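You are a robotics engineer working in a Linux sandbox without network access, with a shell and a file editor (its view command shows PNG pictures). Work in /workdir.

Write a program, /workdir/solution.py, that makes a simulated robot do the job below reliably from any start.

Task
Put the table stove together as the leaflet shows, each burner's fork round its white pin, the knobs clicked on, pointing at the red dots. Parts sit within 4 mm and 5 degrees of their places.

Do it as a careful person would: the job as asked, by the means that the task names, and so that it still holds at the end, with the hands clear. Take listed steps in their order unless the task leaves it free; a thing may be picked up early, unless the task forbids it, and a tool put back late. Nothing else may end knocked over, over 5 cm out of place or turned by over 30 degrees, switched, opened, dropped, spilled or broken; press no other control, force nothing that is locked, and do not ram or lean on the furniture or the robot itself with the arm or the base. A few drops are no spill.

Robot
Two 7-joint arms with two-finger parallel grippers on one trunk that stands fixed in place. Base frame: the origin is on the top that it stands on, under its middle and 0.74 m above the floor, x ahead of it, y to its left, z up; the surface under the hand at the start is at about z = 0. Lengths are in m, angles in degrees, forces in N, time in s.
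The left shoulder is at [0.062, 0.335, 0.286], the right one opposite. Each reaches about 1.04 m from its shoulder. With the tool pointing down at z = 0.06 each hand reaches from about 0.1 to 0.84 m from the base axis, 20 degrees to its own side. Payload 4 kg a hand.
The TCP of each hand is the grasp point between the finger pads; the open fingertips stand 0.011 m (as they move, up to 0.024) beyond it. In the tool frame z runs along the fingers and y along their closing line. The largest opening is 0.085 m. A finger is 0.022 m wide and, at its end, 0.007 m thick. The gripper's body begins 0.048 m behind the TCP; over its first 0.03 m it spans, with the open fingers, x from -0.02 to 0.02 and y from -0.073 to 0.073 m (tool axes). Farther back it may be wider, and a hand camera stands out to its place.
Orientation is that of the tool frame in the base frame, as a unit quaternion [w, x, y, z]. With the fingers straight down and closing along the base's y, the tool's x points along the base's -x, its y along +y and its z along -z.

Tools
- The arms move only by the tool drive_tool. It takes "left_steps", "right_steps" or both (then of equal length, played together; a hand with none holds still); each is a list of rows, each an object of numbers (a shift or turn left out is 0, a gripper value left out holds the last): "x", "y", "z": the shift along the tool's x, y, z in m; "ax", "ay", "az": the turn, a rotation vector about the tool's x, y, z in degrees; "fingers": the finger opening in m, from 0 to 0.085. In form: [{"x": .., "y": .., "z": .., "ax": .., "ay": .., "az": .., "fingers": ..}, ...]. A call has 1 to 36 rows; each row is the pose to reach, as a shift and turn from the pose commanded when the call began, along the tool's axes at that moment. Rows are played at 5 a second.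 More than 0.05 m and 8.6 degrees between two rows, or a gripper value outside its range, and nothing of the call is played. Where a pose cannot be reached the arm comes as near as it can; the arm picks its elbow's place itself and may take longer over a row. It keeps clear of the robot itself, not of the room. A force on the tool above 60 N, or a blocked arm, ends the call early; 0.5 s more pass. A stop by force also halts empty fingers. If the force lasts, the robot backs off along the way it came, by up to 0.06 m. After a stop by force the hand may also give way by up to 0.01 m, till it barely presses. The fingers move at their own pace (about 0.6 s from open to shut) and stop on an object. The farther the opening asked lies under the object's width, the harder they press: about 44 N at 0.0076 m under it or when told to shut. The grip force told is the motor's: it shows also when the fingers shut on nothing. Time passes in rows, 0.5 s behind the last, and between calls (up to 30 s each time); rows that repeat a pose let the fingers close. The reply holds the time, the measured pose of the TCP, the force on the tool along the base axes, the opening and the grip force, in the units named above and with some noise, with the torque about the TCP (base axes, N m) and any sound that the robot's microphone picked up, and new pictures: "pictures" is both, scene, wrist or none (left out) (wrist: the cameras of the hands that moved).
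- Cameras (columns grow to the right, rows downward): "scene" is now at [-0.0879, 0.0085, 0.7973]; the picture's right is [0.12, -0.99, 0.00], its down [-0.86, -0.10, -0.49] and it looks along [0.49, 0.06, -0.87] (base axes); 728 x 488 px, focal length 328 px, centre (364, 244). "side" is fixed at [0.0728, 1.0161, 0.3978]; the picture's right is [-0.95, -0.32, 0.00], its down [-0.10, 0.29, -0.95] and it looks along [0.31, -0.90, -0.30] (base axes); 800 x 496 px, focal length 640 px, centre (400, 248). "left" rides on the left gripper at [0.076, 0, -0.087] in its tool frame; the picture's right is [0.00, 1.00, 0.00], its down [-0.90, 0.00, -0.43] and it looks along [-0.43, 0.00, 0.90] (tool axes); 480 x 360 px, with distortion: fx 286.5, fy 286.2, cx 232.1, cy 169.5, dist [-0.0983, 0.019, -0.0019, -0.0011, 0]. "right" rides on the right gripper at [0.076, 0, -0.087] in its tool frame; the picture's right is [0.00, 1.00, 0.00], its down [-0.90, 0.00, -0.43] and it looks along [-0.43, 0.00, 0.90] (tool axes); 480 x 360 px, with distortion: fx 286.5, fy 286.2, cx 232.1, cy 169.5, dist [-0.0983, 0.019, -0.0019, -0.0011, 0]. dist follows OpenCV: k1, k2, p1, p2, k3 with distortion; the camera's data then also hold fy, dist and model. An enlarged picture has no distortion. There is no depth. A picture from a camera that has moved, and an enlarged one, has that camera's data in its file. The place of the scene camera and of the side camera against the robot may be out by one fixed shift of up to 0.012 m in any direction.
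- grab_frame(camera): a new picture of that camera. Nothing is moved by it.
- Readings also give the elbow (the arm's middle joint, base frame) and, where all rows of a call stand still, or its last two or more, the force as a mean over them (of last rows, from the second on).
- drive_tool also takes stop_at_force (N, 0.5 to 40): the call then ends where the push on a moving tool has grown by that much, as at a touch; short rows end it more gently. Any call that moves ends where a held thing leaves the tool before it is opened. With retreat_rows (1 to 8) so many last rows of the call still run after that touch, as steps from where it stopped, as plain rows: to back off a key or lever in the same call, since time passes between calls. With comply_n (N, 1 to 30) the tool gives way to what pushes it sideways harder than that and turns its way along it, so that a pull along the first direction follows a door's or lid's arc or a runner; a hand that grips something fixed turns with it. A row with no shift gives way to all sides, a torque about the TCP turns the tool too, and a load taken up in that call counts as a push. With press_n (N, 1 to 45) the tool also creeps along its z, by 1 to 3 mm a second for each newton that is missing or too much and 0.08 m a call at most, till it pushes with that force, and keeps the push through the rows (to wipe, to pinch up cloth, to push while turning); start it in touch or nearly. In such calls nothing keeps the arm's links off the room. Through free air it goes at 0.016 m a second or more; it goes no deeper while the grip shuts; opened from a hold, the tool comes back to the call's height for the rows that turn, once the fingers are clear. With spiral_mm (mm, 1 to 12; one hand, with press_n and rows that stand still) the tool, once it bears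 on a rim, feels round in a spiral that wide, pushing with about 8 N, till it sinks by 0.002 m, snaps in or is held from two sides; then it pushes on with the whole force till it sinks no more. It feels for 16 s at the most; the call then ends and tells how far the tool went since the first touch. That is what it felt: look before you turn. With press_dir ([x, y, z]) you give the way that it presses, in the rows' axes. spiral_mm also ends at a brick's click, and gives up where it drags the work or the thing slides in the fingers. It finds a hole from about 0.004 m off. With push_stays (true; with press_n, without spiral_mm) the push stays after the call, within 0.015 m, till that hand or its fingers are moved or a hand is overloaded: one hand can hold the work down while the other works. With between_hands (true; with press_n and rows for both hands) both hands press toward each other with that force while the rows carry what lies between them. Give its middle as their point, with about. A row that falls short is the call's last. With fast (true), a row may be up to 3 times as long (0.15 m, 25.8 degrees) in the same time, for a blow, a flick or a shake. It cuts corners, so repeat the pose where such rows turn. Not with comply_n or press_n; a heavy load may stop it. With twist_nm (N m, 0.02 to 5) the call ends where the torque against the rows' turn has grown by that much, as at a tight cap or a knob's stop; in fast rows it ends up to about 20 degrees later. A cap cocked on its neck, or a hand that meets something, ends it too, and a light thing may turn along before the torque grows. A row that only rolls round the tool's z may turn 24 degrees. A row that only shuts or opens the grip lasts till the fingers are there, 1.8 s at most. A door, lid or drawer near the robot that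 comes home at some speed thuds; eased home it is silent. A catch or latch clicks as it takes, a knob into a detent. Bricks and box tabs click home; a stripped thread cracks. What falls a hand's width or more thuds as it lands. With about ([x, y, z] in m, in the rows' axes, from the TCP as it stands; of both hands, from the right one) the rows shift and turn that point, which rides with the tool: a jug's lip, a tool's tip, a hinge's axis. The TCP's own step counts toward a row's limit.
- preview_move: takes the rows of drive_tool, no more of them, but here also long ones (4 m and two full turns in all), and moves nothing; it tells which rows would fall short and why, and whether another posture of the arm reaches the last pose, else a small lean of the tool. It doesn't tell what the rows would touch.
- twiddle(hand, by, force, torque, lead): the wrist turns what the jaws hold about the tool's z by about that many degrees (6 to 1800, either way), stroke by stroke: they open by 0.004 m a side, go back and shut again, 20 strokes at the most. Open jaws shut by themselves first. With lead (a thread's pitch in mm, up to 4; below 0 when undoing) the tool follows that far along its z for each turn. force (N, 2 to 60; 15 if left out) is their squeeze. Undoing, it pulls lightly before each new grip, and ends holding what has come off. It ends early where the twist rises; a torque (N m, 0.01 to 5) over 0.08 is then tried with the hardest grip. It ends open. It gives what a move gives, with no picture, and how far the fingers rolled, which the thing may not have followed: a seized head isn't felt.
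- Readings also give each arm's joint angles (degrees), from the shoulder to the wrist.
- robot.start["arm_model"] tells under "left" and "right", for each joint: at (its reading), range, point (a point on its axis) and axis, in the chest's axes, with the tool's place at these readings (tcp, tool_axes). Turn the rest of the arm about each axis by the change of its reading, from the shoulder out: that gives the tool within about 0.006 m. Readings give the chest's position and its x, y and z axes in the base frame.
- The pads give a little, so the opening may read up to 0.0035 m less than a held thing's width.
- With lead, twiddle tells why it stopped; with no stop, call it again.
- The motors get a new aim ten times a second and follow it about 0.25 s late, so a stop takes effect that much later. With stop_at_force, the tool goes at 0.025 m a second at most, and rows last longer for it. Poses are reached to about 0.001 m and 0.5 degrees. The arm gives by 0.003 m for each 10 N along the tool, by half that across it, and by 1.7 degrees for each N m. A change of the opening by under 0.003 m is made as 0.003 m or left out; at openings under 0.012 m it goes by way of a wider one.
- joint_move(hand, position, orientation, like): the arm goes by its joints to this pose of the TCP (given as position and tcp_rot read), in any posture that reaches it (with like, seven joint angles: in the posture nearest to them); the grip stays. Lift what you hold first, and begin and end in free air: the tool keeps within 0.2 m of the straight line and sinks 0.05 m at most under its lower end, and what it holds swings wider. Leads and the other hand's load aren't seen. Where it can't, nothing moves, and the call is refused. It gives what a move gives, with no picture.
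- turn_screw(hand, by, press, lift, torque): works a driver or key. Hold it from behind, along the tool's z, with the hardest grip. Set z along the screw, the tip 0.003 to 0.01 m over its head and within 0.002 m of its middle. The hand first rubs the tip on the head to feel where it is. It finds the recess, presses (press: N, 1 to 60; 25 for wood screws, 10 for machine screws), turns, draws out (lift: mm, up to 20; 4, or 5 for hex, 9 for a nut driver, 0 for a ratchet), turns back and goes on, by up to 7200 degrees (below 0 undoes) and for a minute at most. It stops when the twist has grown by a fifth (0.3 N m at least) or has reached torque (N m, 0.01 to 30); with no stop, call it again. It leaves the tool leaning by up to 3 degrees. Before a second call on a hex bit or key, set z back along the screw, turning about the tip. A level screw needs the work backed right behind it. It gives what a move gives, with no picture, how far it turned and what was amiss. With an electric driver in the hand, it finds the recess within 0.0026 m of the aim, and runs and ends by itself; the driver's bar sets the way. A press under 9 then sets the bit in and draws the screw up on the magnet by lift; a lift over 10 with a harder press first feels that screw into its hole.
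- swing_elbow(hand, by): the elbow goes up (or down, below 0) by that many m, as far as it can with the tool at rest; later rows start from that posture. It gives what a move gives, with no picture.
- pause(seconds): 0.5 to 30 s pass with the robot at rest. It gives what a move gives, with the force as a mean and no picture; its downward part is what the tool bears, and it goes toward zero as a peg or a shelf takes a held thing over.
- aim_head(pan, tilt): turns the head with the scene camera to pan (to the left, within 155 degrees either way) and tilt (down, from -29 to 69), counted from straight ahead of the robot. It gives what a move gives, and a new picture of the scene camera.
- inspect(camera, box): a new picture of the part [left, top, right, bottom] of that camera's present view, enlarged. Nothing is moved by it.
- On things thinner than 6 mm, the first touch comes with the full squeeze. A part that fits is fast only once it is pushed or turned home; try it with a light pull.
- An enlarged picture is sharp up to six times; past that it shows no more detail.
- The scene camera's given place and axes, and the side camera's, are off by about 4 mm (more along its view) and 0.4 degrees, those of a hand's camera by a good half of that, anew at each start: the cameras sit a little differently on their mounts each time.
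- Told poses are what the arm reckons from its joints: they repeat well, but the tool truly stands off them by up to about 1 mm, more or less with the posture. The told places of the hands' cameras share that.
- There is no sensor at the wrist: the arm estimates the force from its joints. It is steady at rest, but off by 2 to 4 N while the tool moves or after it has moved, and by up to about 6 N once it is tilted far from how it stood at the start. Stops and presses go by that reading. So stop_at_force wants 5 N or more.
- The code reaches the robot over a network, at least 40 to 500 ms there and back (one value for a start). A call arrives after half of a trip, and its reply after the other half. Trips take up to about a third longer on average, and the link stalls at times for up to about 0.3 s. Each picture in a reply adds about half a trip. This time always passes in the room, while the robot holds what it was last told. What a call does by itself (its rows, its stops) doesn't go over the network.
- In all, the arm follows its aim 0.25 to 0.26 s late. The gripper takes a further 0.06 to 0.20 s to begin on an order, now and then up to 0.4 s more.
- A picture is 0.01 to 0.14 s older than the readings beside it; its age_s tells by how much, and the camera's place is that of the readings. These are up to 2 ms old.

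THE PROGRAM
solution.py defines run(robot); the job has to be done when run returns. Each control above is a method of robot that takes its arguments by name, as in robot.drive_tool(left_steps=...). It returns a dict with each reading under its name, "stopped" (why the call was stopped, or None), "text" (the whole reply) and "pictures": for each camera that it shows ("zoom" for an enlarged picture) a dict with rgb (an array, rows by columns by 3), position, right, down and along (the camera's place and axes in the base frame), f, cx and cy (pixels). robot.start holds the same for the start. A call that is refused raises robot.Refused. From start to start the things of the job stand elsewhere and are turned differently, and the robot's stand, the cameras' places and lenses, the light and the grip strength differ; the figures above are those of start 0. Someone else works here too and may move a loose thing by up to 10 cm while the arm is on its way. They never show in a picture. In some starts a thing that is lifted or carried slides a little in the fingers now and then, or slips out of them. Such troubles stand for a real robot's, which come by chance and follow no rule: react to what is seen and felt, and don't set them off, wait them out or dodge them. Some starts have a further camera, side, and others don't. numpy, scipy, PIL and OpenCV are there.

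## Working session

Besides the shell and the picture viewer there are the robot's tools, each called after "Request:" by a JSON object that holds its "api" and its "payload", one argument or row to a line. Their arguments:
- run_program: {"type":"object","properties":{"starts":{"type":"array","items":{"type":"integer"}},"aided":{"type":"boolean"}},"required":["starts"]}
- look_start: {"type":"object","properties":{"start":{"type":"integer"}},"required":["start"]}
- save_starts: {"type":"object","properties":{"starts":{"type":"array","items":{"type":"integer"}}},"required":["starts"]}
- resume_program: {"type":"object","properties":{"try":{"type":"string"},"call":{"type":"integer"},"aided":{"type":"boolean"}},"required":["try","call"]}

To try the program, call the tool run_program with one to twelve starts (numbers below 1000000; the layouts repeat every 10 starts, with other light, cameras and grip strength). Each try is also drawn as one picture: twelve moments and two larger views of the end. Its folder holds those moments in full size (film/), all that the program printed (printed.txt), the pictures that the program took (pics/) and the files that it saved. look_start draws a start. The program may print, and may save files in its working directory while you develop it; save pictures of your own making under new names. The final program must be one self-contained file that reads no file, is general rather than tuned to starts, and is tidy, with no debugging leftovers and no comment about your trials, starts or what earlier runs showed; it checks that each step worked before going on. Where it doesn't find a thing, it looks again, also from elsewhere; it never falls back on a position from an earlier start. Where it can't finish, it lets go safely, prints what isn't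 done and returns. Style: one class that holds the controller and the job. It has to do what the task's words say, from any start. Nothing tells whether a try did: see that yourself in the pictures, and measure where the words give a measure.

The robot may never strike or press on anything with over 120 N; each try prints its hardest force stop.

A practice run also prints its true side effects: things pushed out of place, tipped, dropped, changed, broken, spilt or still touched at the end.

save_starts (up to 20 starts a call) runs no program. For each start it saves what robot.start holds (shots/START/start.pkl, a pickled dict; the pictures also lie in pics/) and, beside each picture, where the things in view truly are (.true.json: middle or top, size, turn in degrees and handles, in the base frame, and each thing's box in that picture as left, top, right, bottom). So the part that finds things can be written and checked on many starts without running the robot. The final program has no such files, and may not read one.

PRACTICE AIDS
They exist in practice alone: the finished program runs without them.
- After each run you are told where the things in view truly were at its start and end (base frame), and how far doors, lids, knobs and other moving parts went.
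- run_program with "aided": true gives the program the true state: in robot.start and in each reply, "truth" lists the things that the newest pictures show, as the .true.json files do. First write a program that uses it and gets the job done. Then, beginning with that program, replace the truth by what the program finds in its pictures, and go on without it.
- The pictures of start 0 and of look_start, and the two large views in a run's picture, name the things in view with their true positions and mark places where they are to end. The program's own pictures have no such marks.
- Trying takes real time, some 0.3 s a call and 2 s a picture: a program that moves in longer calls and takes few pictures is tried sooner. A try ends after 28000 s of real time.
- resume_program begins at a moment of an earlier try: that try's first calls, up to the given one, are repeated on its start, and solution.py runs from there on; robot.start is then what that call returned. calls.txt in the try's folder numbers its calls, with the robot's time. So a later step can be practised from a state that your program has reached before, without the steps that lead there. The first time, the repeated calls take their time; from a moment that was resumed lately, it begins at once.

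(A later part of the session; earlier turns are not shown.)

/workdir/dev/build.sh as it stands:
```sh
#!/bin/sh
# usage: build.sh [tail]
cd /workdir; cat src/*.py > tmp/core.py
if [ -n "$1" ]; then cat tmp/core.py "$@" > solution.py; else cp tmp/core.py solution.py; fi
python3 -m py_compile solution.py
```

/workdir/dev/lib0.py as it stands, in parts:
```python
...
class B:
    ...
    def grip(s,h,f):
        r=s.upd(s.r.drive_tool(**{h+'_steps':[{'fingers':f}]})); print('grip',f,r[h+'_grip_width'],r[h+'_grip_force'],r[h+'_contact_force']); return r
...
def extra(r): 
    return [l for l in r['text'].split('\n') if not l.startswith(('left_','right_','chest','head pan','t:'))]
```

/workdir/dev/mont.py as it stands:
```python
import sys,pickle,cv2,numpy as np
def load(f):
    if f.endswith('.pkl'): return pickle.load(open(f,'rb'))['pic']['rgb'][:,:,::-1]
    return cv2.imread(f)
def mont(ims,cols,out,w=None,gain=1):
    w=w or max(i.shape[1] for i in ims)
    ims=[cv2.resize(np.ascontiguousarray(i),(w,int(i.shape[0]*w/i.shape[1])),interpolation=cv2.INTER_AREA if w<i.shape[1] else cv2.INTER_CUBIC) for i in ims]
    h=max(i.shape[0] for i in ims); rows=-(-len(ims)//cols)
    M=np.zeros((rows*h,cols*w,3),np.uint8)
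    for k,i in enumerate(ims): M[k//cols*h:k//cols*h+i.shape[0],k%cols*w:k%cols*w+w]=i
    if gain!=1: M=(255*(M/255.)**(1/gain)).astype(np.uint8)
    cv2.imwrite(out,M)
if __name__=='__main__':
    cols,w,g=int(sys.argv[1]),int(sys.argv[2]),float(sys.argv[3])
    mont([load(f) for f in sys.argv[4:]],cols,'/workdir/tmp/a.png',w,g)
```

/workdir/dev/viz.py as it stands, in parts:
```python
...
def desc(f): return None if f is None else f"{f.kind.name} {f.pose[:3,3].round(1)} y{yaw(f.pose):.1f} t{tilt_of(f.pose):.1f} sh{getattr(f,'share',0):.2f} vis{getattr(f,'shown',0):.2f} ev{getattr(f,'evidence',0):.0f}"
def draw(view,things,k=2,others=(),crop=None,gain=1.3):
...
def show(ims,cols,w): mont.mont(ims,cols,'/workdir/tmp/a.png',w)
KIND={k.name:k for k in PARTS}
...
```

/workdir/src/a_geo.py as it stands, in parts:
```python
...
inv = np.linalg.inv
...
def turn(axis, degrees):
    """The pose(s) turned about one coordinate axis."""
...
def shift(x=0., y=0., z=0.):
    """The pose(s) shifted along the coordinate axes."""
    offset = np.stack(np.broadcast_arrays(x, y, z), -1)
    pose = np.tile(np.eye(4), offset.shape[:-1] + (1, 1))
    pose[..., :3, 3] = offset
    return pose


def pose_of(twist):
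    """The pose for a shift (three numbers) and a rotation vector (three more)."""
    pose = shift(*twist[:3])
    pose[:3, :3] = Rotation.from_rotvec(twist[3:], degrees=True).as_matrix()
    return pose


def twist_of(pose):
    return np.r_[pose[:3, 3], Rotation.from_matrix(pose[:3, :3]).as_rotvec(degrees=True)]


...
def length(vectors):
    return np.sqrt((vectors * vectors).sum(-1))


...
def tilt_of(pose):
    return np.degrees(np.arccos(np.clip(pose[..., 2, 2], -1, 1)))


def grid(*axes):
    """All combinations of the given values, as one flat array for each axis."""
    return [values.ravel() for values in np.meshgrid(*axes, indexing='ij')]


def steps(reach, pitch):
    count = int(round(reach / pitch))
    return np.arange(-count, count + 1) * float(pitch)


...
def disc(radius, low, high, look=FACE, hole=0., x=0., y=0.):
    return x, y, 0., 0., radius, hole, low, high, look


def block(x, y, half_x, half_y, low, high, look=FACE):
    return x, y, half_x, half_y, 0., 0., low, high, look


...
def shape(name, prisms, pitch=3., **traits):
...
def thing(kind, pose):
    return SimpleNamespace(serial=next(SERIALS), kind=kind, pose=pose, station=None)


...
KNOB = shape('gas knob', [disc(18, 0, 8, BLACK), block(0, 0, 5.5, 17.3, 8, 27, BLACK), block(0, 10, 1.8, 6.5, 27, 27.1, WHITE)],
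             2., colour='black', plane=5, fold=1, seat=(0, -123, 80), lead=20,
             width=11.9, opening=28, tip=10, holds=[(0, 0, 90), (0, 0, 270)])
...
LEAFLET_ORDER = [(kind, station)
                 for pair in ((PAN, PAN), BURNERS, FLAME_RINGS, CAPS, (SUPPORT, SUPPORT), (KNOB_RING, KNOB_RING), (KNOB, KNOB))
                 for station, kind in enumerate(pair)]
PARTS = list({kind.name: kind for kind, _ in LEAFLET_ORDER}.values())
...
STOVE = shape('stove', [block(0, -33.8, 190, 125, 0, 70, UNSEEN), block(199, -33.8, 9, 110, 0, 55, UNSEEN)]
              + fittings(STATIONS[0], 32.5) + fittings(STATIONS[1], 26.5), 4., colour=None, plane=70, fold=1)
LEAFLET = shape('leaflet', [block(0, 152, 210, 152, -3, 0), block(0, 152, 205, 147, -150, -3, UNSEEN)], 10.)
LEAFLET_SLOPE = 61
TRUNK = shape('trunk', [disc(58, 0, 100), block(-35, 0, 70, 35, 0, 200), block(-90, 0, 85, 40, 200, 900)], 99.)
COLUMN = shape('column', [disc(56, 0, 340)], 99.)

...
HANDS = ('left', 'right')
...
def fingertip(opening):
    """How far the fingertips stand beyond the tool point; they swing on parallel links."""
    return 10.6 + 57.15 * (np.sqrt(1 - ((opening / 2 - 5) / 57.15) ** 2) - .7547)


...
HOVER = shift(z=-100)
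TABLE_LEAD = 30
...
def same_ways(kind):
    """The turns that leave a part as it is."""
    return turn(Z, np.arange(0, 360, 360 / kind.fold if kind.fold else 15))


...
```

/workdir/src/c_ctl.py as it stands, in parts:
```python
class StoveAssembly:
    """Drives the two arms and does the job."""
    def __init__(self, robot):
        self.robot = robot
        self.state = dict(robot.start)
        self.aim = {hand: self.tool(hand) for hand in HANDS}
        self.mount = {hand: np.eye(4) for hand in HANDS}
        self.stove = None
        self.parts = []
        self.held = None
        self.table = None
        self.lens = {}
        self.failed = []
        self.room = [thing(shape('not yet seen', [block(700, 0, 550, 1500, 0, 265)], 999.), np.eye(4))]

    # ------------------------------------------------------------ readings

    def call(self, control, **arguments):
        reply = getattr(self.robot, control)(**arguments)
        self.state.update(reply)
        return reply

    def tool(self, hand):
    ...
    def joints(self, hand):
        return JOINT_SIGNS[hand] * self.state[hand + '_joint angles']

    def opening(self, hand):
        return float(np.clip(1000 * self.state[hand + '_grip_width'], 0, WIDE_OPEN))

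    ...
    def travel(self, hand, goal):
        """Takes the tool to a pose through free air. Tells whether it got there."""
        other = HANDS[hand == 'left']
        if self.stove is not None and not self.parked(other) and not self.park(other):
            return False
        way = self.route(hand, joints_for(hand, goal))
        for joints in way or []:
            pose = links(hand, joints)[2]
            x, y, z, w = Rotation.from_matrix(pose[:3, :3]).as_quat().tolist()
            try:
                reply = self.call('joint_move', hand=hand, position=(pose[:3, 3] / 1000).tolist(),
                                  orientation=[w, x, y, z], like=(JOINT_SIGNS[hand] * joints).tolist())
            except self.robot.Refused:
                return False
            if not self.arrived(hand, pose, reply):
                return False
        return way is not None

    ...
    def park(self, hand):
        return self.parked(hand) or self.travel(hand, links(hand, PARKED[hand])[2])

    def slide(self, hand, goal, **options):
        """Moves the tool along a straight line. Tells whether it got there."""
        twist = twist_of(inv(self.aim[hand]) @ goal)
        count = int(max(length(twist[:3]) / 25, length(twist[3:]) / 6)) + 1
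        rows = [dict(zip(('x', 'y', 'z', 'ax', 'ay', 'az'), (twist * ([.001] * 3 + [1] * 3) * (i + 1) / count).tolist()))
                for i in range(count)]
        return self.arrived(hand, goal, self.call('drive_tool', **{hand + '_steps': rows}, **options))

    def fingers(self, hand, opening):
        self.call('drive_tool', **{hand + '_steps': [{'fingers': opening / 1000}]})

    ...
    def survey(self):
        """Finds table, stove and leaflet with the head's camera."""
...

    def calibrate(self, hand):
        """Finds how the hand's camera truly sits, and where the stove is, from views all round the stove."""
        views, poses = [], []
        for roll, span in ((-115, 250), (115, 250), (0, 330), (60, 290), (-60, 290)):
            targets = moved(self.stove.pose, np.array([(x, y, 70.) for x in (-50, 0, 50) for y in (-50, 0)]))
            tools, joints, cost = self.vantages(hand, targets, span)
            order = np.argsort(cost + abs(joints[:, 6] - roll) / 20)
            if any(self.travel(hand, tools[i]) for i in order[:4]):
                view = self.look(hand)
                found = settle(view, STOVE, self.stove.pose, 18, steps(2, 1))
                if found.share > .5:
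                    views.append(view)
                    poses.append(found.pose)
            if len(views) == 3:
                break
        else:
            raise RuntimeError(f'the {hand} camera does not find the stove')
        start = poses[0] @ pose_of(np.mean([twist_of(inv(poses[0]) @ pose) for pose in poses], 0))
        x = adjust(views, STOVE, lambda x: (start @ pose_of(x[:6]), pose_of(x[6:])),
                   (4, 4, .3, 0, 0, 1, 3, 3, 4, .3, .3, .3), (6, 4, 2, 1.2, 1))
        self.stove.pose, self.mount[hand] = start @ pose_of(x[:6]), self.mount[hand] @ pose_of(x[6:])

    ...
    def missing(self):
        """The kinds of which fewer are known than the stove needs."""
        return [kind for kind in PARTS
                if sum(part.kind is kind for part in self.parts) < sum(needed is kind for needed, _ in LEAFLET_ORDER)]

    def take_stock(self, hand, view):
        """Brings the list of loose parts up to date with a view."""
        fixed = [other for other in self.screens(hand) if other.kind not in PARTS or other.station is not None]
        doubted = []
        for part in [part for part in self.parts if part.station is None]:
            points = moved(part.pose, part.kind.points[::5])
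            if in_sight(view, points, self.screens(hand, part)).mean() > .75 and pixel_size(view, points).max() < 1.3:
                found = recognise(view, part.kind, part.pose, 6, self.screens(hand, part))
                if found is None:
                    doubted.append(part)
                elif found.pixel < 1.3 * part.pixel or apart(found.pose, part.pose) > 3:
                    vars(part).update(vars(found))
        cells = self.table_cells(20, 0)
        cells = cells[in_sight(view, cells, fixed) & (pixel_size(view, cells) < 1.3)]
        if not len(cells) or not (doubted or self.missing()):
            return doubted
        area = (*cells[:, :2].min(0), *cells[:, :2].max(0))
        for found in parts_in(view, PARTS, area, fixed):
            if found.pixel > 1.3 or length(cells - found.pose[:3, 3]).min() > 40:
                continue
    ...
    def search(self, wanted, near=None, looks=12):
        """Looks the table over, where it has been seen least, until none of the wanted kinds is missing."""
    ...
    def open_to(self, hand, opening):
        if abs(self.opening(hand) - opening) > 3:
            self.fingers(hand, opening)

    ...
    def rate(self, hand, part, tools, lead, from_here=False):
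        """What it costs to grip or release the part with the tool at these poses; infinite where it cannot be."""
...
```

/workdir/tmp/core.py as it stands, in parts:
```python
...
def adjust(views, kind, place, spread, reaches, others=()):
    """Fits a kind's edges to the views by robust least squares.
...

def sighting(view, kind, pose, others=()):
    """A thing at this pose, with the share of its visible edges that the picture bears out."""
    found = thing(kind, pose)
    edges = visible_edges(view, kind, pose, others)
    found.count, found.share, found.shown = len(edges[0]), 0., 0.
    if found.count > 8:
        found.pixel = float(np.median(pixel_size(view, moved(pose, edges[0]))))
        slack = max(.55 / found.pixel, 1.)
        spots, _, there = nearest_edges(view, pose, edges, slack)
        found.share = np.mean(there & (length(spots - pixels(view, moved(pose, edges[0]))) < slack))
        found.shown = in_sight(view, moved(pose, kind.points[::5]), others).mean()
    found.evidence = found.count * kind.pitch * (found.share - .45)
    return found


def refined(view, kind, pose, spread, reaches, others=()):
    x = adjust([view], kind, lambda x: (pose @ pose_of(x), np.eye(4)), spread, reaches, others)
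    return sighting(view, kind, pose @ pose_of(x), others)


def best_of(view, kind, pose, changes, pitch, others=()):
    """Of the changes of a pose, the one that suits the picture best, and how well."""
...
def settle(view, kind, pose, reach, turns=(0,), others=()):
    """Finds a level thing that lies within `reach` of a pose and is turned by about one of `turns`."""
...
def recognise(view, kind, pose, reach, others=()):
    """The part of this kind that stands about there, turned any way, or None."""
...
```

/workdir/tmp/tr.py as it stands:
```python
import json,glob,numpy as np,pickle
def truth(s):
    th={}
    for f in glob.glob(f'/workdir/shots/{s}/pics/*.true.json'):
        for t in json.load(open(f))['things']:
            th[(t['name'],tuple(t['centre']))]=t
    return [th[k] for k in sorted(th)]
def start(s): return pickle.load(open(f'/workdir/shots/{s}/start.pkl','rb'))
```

View /workdir/tmp/a.png

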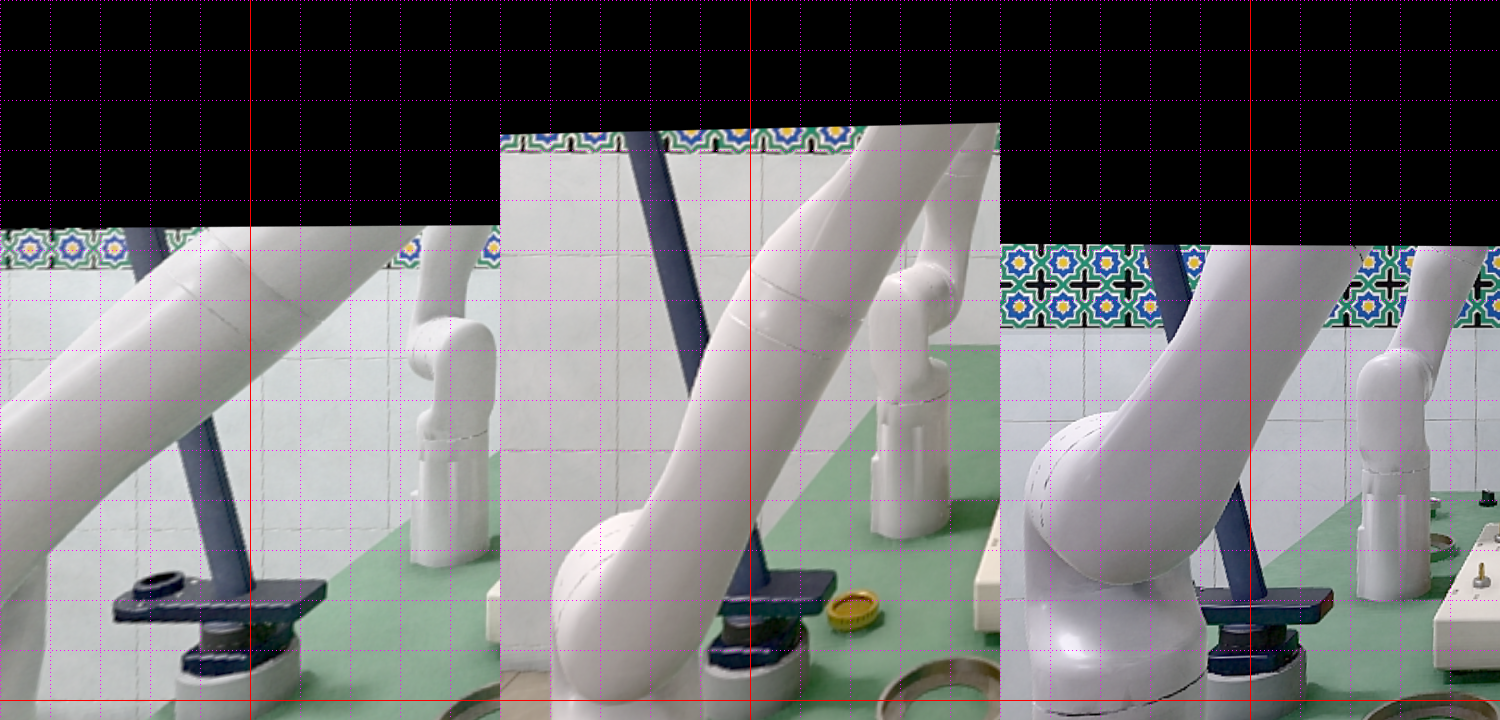

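```bash
cd /workdir; python3 - <<'EOF'
s=open('src/a_geo.py').read()
s=s.replace("TRUNK = shape('trunk', [disc(58, 0, 100), block(-35, 0, 70, 35, 0, 200), block(-90, 0, 85, 40, 200, 900)], 99.)",
"""TRUNK = shape('trunk', [disc(54, 0, 85), block(-30, 0, 108, 30, 80, 112), block(-140, 0, 85, 80, 720, 900)]
              + [block(4 - .21 * z, 0, 32, 22, z, z + 100) for z in range(110, 720, 100)], 99.)""")
s=s.replace("COLUMN = shape('column', [disc(56, 0, 340)], 99.)","COLUMN = shape('column', [disc(50, 0, 200), disc(62, 200, 340)], 99.)")
open('src/a_geo.py','w').write(s)
s=open('src/c_ctl.py').read()
s=s.replace("vars(part).update(vars(found))","vars(part).update(vars(found), serial=part.serial)")
open('src/c_ctl.py','w').write(s)
EOF
cat > src/d_job.py <<'EOF'

    # ------------------------------------------------------------ picking

    def pick(self, part, station):
        """Takes the part up, measuring it on the way. Tells whether it is in the hand."""
        plan, measured = self.plan(part, station), False
        for _ in range(4):
            if not np.isfinite(plan.cost):
                return False
            hand, tool = plan.hand, part.pose @ plan.grip
            away = twist_of(inv(self.tool(hand)) @ tool @ HOVER)
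            if measured and length(away[:3]) < 25 and length(away[3:]) < 12:
                break
            if not self.travel(hand, tool @ HOVER):
                self.failed.append((hand, tool))
                return False
            self.open_to(hand, part.kind.opening)
            self.take_stock(hand, self.look(hand))
            if part not in self.parts:
                return False
            measured = self.measure(hand, part, 4)
            if not measured and length((tool - part.pose @ plan.grip)[:3, 3]) < 25:
                self.lose(part)
                return False
            plan = self.plan(part, station)
        else:
            return False
        self.open_to(hand, part.kind.opening)
        closing_in = self.slide(hand, tool @ shift(z=-40)) and self.measure(hand, part, 2)
        tool = part.pose @ plan.grip
        if closing_in and self.slide(hand, tool @ shift(z=-22)) and self.slide(hand, tool, stop_at_force=9):
            self.fingers(hand, 0)
            self.held = SimpleNamespace(hand=hand, part=part, pose=inv(plan.grip), spot=plan.spot)
            if self.holding() and self.find_in_hand(self.look(hand)):
                self.slide(hand, shift(z=TABLE_LEAD + 10) @ tool)
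                return True
            self.held = None
            self.fingers(hand, part.kind.opening)
        if closing_in:
            self.failed.append((hand, tool))
        self.slide(hand, tool @ HOVER)
        return False

    def measure(self, hand, part, reach):
        """Takes a loose part's pose from a fresh view. Tells whether it still lies about where it was thought."""
        found = recognise(self.look(hand), part.kind, part.pose, reach, self.screens(hand, part))
        if found is not None:
            vars(part).update(vars(found), serial=part.serial)
        return found is not None

    def lose(self, part):
        self.parts.remove(part)
        self.last_seen = part.pose

    def holding(self):
        return abs(self.opening(self.held.hand) - self.held.part.kind.width) < (3.2 if self.held.part.kind.width < 20 else 4.5)

    def find_in_hand(self, view):
        """Measures how the held part sits between the fingers. Tells whether it was found there."""
        kind, tool = self.held.part.kind, self.tool(self.held.hand)
        pinch = tool @ shift(z=fingertip(kind.width) - 5)

        def fit(pose):
            local = inv(pinch) @ pose
            x = adjust([view], kind, lambda x: (pinch @ pose_of(x) @ local, np.eye(4)), (2, .7, 2, 1, 3, 1), (2, 1.2, .8, .6))
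            return sighting(view, kind, pinch @ pose_of(x) @ local)

        pose = tool @ self.held.pose
        found = fit(pose)
        if found.share < .8:
            along, deep, pitch = grid(steps(14, 2), steps(14, 2), steps(32, 4))
            slips = inv(pose) @ pinch @ shift(along, 0, deep) @ turn(Y, pitch) @ inv(pinch) @ pose
            found = max(found, fit(best_of(view, kind, pose, slips, 2)[1]), key=lambda found: found.evidence)
        if found.share > .55:
            self.held.pose = inv(tool) @ found.pose
        return found.share > .55

    # ------------------------------------------------------------ placing

    def find_stove(self, view, hand):
        """Takes the stove's pose from the view, if enough of it shows."""
        screens = [part for part in self.parts if not (self.held and part is self.held.part)]
        if self.held:
            screens.append(thing(self.held.part.kind, self.tool(hand) @ self.held.pose))
        found = refined(view, STOVE, self.stove.pose, (.7, .7, 0, 0, 0, .15), (2, 1.2, 1), screens)
        if found.share < .5 and found.count > 40:
            found = settle(view, STOVE, self.stove.pose, 16, steps(6, 1.5), screens)
        if found.share > .55 and found.count > 40:
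            change = found.pose @ inv(self.stove.pose)
            self.stove.pose = found.pose
            for part in self.parts:
                if part.station is not None:
                    part.pose = change @ part.pose

    def set_down(self, station):
        """Brings the held part to its seat, or to its spot on the table, and lets go. Tells whether it is there."""
        held, hand, part, kind = self.held, self.held.hand, self.held.part, self.held.part.kind
        lead = TABLE_LEAD if station is None else kind.lead

        def place():
            return held.spot if station is None else self.seat(kind, station)

        for attempt in range(4):
            ways = same_ways(kind)
            tools = place() @ ways @ inv(held.pose)
            cost = self.rate(hand, part, tools, lead, True)
            if not self.holding() or not np.isfinite(cost.min()):
                return False
            way = ways[cost.argmin()]
            if not self.travel(hand, shift(z=lead + 10) @ tools[cost.argmin()]):
                self.failed += [(hand, tools[cost.argmin()])] * self.holding()
                continue
            for _ in range(3):
                view = self.look(hand)
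                if not self.holding() or not self.find_in_hand(view):
                    return False
                if station is not None:
                    self.find_stove(view, hand)
                tool = place() @ way @ inv(held.pose)
                change = twist_of(inv(self.aim[hand] @ held.pose) @ shift(z=lead) @ tool @ held.pose)
                if length(change[:3]) < 1 and length(change[3:]) < 1.2:
                    break
                if not np.isfinite(self.rate(hand, part, tool[None], lead)[0]):
                    return False
                self.slide(hand, shift(z=lead) @ tool)
            if self.lower(tool, kind, station is not None):
                self.let_go(place() @ way)
                return True
            self.slide(hand, shift(z=lead + 10) @ tool)
        return False

    def lower(self, tool, kind, onto_stove):
        """Lowers the held part until it bears; a knob is then pushed till it clicks. Tells whether it is home."""
        hand = self.held.hand

        def short():
            return self.tool(hand)[2, 3] - tool[2, 3]

        self.slide(hand, shift(z=-4) @ tool, stop_at_force=7)
        if kind is KNOB and onto_stove and short() < 9:
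            self.heard = ''
            self.slide(hand, shift(z=-12) @ tool, stop_at_force=28)
            return self.holding() and 'snap' in self.heard
        return self.holding() and short() < 3

    def let_go(self, pose):
        """Opens the fingers and draws them back from the part, which is now taken to have this pose."""
        hand, part = self.held.hand, self.held.part
        self.fingers(hand, part.kind.opening)
        self.held, part.pose = None, pose
        self.slide(hand, self.aim[hand] @ shift(z=-25))
        self.slide(hand, self.aim[hand] @ shift(z=-75))

    def sits_right(self, hand, part, station):
        """Checks in a picture that the part lies at its seat."""
        view, seat = self.look(hand), part.pose
        found = refined(view, part.kind, seat, (2, 2, 1, 1.5, 1.5, 2 * bool(part.kind.fold)), (2.5, 1.5, 1, .7), self.screens(hand, part))
        miss = twist_of(inv(seat) @ found.pose)
        return found.share > .5 and length(miss[:3]) < 3.5 and length(miss[3:]) < 4.5

    # ------------------------------------------------------------ the job

    def fit_part(self, kind, station):
        for _ in range(8):
            loose = [part for part in self.parts if part.kind is kind and part.station is None]
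            if kind in self.missing():
                self.search([kind], self.last_seen)
                loose = [part for part in self.parts if part.kind is kind and part.station is None]
            if not loose:
                raise RuntimeError(f'the {kind.name} is not to be found')
            part = min(loose, key=lambda part: self.plan(part, station).cost) if len(loose) > 1 else loose[0]
            if not self.pick(part, station):
                continue
            hand, relayed = self.held.hand, self.held.spot is not None
            if not self.set_down(None if relayed else station):
                raise RuntimeError(f'the {kind.name} could not be set down')
            if not relayed:
                part.station = station
                self.sits_right(hand, part, station)
                return
        raise RuntimeError(f'the {kind.name} could not be fitted')

    def run(self):
        try:
            self.survey()
            for hand in HANDS:
                self.calibrate(hand)
            self.search(PARTS)
            self.room.pop()
            for kind, station in LEAFLET_ORDER:
                self.fit_part(kind, station)
            print('The stove is put together.')
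        except RuntimeError as trouble:
            print(f'Stopped: {trouble}.')
        for hand in HANDS:
            self.park(hand)


def run(robot):
    StoveAssembly(robot).run()
EOF
python3 - <<'EOF'
s=open('/workdir/src/c_ctl.py').read()
s=s.replace("""        self.failed = []
""","""        self.failed = []
        self.last_seen = None
        self.heard = ''
""")
s=s.replace("""        self.state.update(reply)
        return reply""","""        self.state.update(reply)
        self.heard += ' '.join(line for line in reply['text'].splitlines() if line.startswith('heard'))
        return reply""")
open('/workdir/src/c_ctl.py','w').write(s)
EOF
cat > dev/log.py <<'EOF'


def run(robot):
    import pickle, time, functools, traceback
    np.set_printoptions(precision=1, suppress=True, linewidth=200)
    log = open('log.txt', 'w', buffering=1); T0 = time.time(); N = dict(pic=0, call=0, depth=0)
    G = globals(); C = StoveAssembly
    def yaw(T): return np.degrees(np.arctan2(T[1, 0], T[0, 0]))
    def d(o):
        if isinstance(o, np.ndarray) and o.shape == (4, 4): return f"<{o[0,3]:.1f} {o[1,3]:.1f} {o[2,3]:.1f} y{yaw(o):.1f} t{min(tilt_of(o),180-tilt_of(o)):.1f}>"
        if isinstance(o, SimpleNamespace):
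            if hasattr(o, 'prisms'): return o.name
            if hasattr(o, 'kind'): return f"{o.kind.name}{d(o.pose)}" + (f"s{o.share:.2f}n{o.count}" if hasattr(o, 'share') else '')
            if hasattr(o, 'grip'): return f"plan {o.hand} c{o.cost:.1f} lean{np.degrees(np.arcsin(o.grip[2,0])):.0f} spot{d(o.spot)}"
            return 'view' if hasattr(o, 'rgb') else 'ns'
        if isinstance(o, (list, tuple)): return '[' + ','.join(d(x) for x in o[:16]) + ']'
        if isinstance(o, float): return f'{o:.1f}'
        return str(o)[:60]
    def say(*a): print(f"{time.time()-T0:4.0f} c{N['call']} " + ' ' * N['depth'] + ' '.join(map(str, a)), file=log)
    G['say'], G['d'] = say, d
    class R:
        Refused = robot.Refused; start = robot.start
        def __getattr__(s, n):
            def f(**k):
                N['call'] += 1
                try: r = getattr(robot, n)(**k)
                except robot.Refused as e: N['call'] -= 1; say('REFUSED', n, e); raise
                if n in ('drive_tool', 'joint_move'):
                    ex = [l[:150] for l in r['text'].split('\n') if l and not l.startswith(('left_', 'right_', 'chest', 'head pan', 't:', 'left joints', 'right joints', 'truth')) and 'changed by as much' not in l]
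                    if ex: say('!!', n, ex)
                N['truth'] = r.get('truth', N.get('truth'))
                return r
            return f
    def wrap(name, extra=None, pre=False):
        if not hasattr(C, name): return
        f = getattr(C, name)
        def g(s, *a, **k):
            if pre: say('>', name, *map(d, a))
            N['depth'] += 1; N['last'] = None
            try: r = f(s, *a, **k)
            finally: N['depth'] -= 1
            say(name, *map(d, a), k or '', '->', d(r), extra(s, a) if extra else '')
            return r
        setattr(C, name, g)
    sight = G['sighting']
    def sg(*a, **k): N['last'] = r = sight(*a, **k); return r
    G['sighting'] = sg
    last = lambda s, a: d(N['last'])
    def moved_to(s, a):
        e = twist_of(inv(a[1]) @ s.tool(a[0])); return f"err{(s.tool(a[0]) - a[1])[:3,3]} {length(e[3:]):.1f} q{s.joints(a[0]).round().astype(int)} F{s.state[a[0]+'_contact_force']} w{s.opening(a[0]):.1f}"
    look = C.look
    def lk(s, hand, *a):
        pic = s.picture
        def keep(*b): N['p'] = pic(*b); return N['p']
        s.picture = keep; v = look(s, hand, *a); del s.picture; N['pic'] += 1
        pickle.dump(dict(pic=N['p'], hand=hand, tool=s.tool(hand), w=s.opening(hand), mount=s.mount[hand], stove=s.stove and s.stove.pose,
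                         parts=[(p.kind.name, p.pose, p.station) for p in s.parts], room=[(o.kind.name, o.pose) for o in s.room],
                         held=s.held and (s.held.part.kind.name, s.held.pose, s.parts.index(s.held.part)), truth=N.get('truth')), open(f"v{N['pic']:03d}.pkl", 'wb'))
        say('look', hand, N['pic']); return v
    C.look = lk
    for n in ('travel', 'slide'): wrap(n, moved_to)
    wrap('fingers', lambda s, a: f"w{s.opening(a[0]):.1f}")
    wrap('survey', lambda s, a: d([s.stove] + s.room[:1]) + str(s.table and s.table.half))
    wrap('calibrate', lambda s, a: d(s.stove.pose) + str(twist_of(s.mount[a[0]]).round(2).tolist()))
    wrap('take_stock', lambda s, a: 'missing ' + d(s.missing()))
    wrap('search', lambda s, a: d(s.parts))
    for n in ('measure', 'sits_right', 'find_stove'): wrap(n, last)
    fih = C.find_in_hand
    def fh(s, v): N['was'] = s.held.pose; return fih(s, v)
    C.find_in_hand = fh
    wrap('find_in_hand', lambda s, a: last(s, a) + f" change{(s.held.pose - N['was'])[:3,3]}{twist_of(s.held.pose @ inv(N['was']))[3:]}")
    for n in ('plan', 'lower', 'lose', 'pick', 'set_down', 'put_aside', 'find_fallen'): wrap(n)
    wrap('fit_part', None, True)
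    s = C(R())
    try: s.run()
    finally: print('real', round(time.time() - T0), 'pics', N['pic'])
EOF
dev/build.sh dev/log.py; python3 tmp/t4.py | tail -1
```

```text
9 9 dpan:l-0(1.0) dpan:r-16(1.8) lner:r-8(1.6) sner:r-0(0.8) ling:r-0(0.6) sing:r-0(0.2) lcap:l-0(0.4) scap:r-0(0.2) port:r-0(0.3) port:r-0(0.5) king:l-0(1.6) king:r-0(4.9)>l-0(1.8) gnob:r-0(0.4) gnob:r8(3.2)>l-0(0.8)
```

Request:
{"api": "run_program", "payload": {
  "starts": [0],
  "aided": true
}}

```text
start 0: the program ran to its end; ended at 88 s after 21 calls; force stops 0; side effects: none; picture: runs/010_start0/film.png
truly, at the start (base frame, m): table stove middle [0.329, -0.001, 0.057], turned 6.0 degrees; drip pan middle [0.231, 0.308, 0.008], turned -85.0 degrees; large burner middle [0.277, 0.467, 0.016], turned 70.0 degrees; large flame ring middle [0.225, 0.195, 0.01], turned 0.0 degrees; large burner cap middle [0.654, 0.468, 0.008], turned 35.0 degrees; pan support middle [0.458, 0.378, 0.037], turned -94.0 degrees; knob ring middle [0.406, 0.2, 0.005], turned -119.0 degrees; drip pan middle [0.281, -0.242, 0.008], turned -83.0 degrees; small burner middle [0.316, -0.397, 0.016], turned 77.0 degrees; small flame ring middle [0.164, -0.405, 0.01], turned -90.0 degrees; small burner cap middle [0.574, -0.46, 0.008], turned -75.0 degrees; pan support middle [0.582, -0.305, 0.037], turned 3.0 degrees; knob ring middle [0.402, -0.315, 0.005], turned -83.0 degrees; gas knob middle [0.195, 0.47, 0.014], turned -130.0 degrees; gas knob middle [0.39, -0.452, 0.014], turned 48.0 degrees; leaflet middle [0.685, 0.049, 0.133], turned -92.0 degrees
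truly, at the end (base frame, m): table stove middle [0.329, -0.001, 0.057], turned 6.0 degrees; drip pan middle [0.231, 0.308, 0.008], turned -85.0 degrees; large burner middle [0.277, 0.467, 0.016], turned 70.0 degrees; large flame ring middle [0.225, 0.195, 0.01], turned 0.0 degrees; large burner cap middle [0.654, 0.468, 0.008], turned 35.0 degrees; pan support middle [0.458, 0.378, 0.037], turned -94.0 degrees; knob ring middle [0.406, 0.2, 0.005], turned -119.0 degrees; drip pan middle [0.281, -0.242, 0.008], turned -83.0 degrees; small burner middle [0.316, -0.397, 0.016], turned 77.0 degrees; small flame ring middle [0.164, -0.405, 0.01], turned -90.0 degrees; small burner cap middle [0.574, -0.46, 0.008], turned -75.0 degrees; pan support middle [0.582, -0.305, 0.037], turned 3.0 degrees; knob ring middle [0.402, -0.315, 0.005], turned -83.0 degrees; gas knob middle [0.195, 0.47, 0.014], turned -130.0 degrees; gas knob middle [0.39, -0.452, 0.014], turned 48.0 degrees
Stopped: the left camera does not find the stove.
real 42 pics 6
```

```bash
cd /workdir; cut -c1-200 runs/010_start0/log.txt | tail -15; cat >> dev/viz.py <<'EOF'
def loadv(run,n):
    d=pickle.load(open(f'/workdir/runs/{run}/v{n:03d}.pkl','rb')); S=StoveAssembly.__new__(StoveAssembly); h=d['hand']
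    S.picture=lambda *a:d['pic']; S.mount={h:d['mount']}; S.tool=lambda h:d['tool']; S.opening=lambda h:d['w']; S.state={}
    v=S.look(h); S.stove=thing(STOVE,d['stove']); S.parts=[]
    for k,p,st in d['parts']: t=thing(KIND[k],p); t.station=st; t.pixel=1; t.share=.8; t.evidence=50; S.parts.append(t)
    S.held=d['held'] and SimpleNamespace(hand=h,part=S.parts[d['held'][2]],pose=d['held'][1])
    S.room=[thing(LEAFLET,d['room'][0][1])]; S.table=SimpleNamespace(pose=d['room'][1][1],half=np.array([450,700.])); S.d=d; S.hand=h
    return S,v
def things_of(S): return [thing(p.kind,S.d['tool']@S.held.pose) if S.held and p is S.held.part else p for p in S.parts]
EOF
cat > tmp/t6.py <<'EOF'
import sys; sys.path.insert(0,'/workdir/dev')
from viz import *
ims=[]
for n in (2,3,4):
    S,v=loadv('010_start0',n); f=settle(v,STOVE,S.stove.pose,18,steps(2,1)); print(desc(f),v.f,v.centre); ims.append(draw(v,[f],3))
show(ims[:2],2,1000)
EOF
python3 tmp/t6.py
```

```text
   2 c2  travel left <189.8 574.1 368.0 y62.0 t0.0>  -> True err[ 0.1 -0.1 -0.4] 0.3 q[ 60  -5   2 100   0  85   0] F[0.2, 0.9, -0.4] w85.0
   6 c5  travel right <189.8 -574.1 368.0 y-62.0 t0.0>  -> True err[-0.3 -0.2 -0.5] 0.2 q[-59  -5  -3 100   0  85   0] F[2.2, 1.7, -1.1] w85.0
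  23 c7 survey  -> None [stove<304.5 30.4 0.0 y6.4 t0.0>s0.88n321,leaflet<579.6 45.5 4.1 y-91.1 t61.5>s1.00n140][452.5 705. ]
  26 c8  look left 1
  28 c10  travel left <355.4 -20.4 221.6 y60.0 t5.0>  -> True err[-0.  -0.7 -0.5] 0.1 q[ -52   26   -1   89    6   67 -115] F[-0.1, 2.6, -0.3] w85.0
  29 c11  look left 2
  32 c12  travel left <328.4 -14.1 218.5 y180.0 t10.0>  -> True err[-0.5  0.1 -0.1] 0.2 q[-56  19  -3 102  12  54 115] F[-0.2, -0.5, -1.6] w85.0
  33 c13  look left 3
  35 c14  travel left <295.8 -85.3 289.2 y-60.0 t10.0>  -> True err[ 0.2  0.1 -0.1] 0.3 q[-60  32   0  68   0  91   0] F[-0.8, 2.0, -2.1] w85.0
  36 c15  look left 4
  37 c16  travel left <329.2 -8.1 253.9 y-120.0 t10.0>  -> True err[ 0.2 -0.2 -0.1] 0.2 q[-56  23  -3  89  10  74  58] F[0.3, 0.4, 0.2] w85.0
  37 c17  look left 5
  39 c18  travel left <397.9 61.7 253.9 y30.0 t10.0>  -> True err[-0.2  0.2 -0.3] 0.1 q[-33  22   2  89 -10  73 -58] F[-1.4, 1.3, -1.0] w85.0
  40 c19  look left 6
  42 c21 travel left <189.8 574.1 368.0 y62.0 t0.0>  -> True err[-0.8  0.  -0.3] 0.4 q[ 56  -5   6 100   0  85   0] F[-0.4, 2.3, -0.9] w85.0
stove [318.   31.4   0. ] y5.6 t0.0 sh0.44 vis0.78 ev-6 255.1 [229.6 166.1]
stove [317.   33.7   0. ] y6.2 t0.0 sh0.65 vis0.61 ev153 255.1 [229.6 166.1]
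stove [314.1  29.7   0. ] y6.5 t0.0 sh0.51 vis0.90 ev80 255.1 [229.6 166.1]
```

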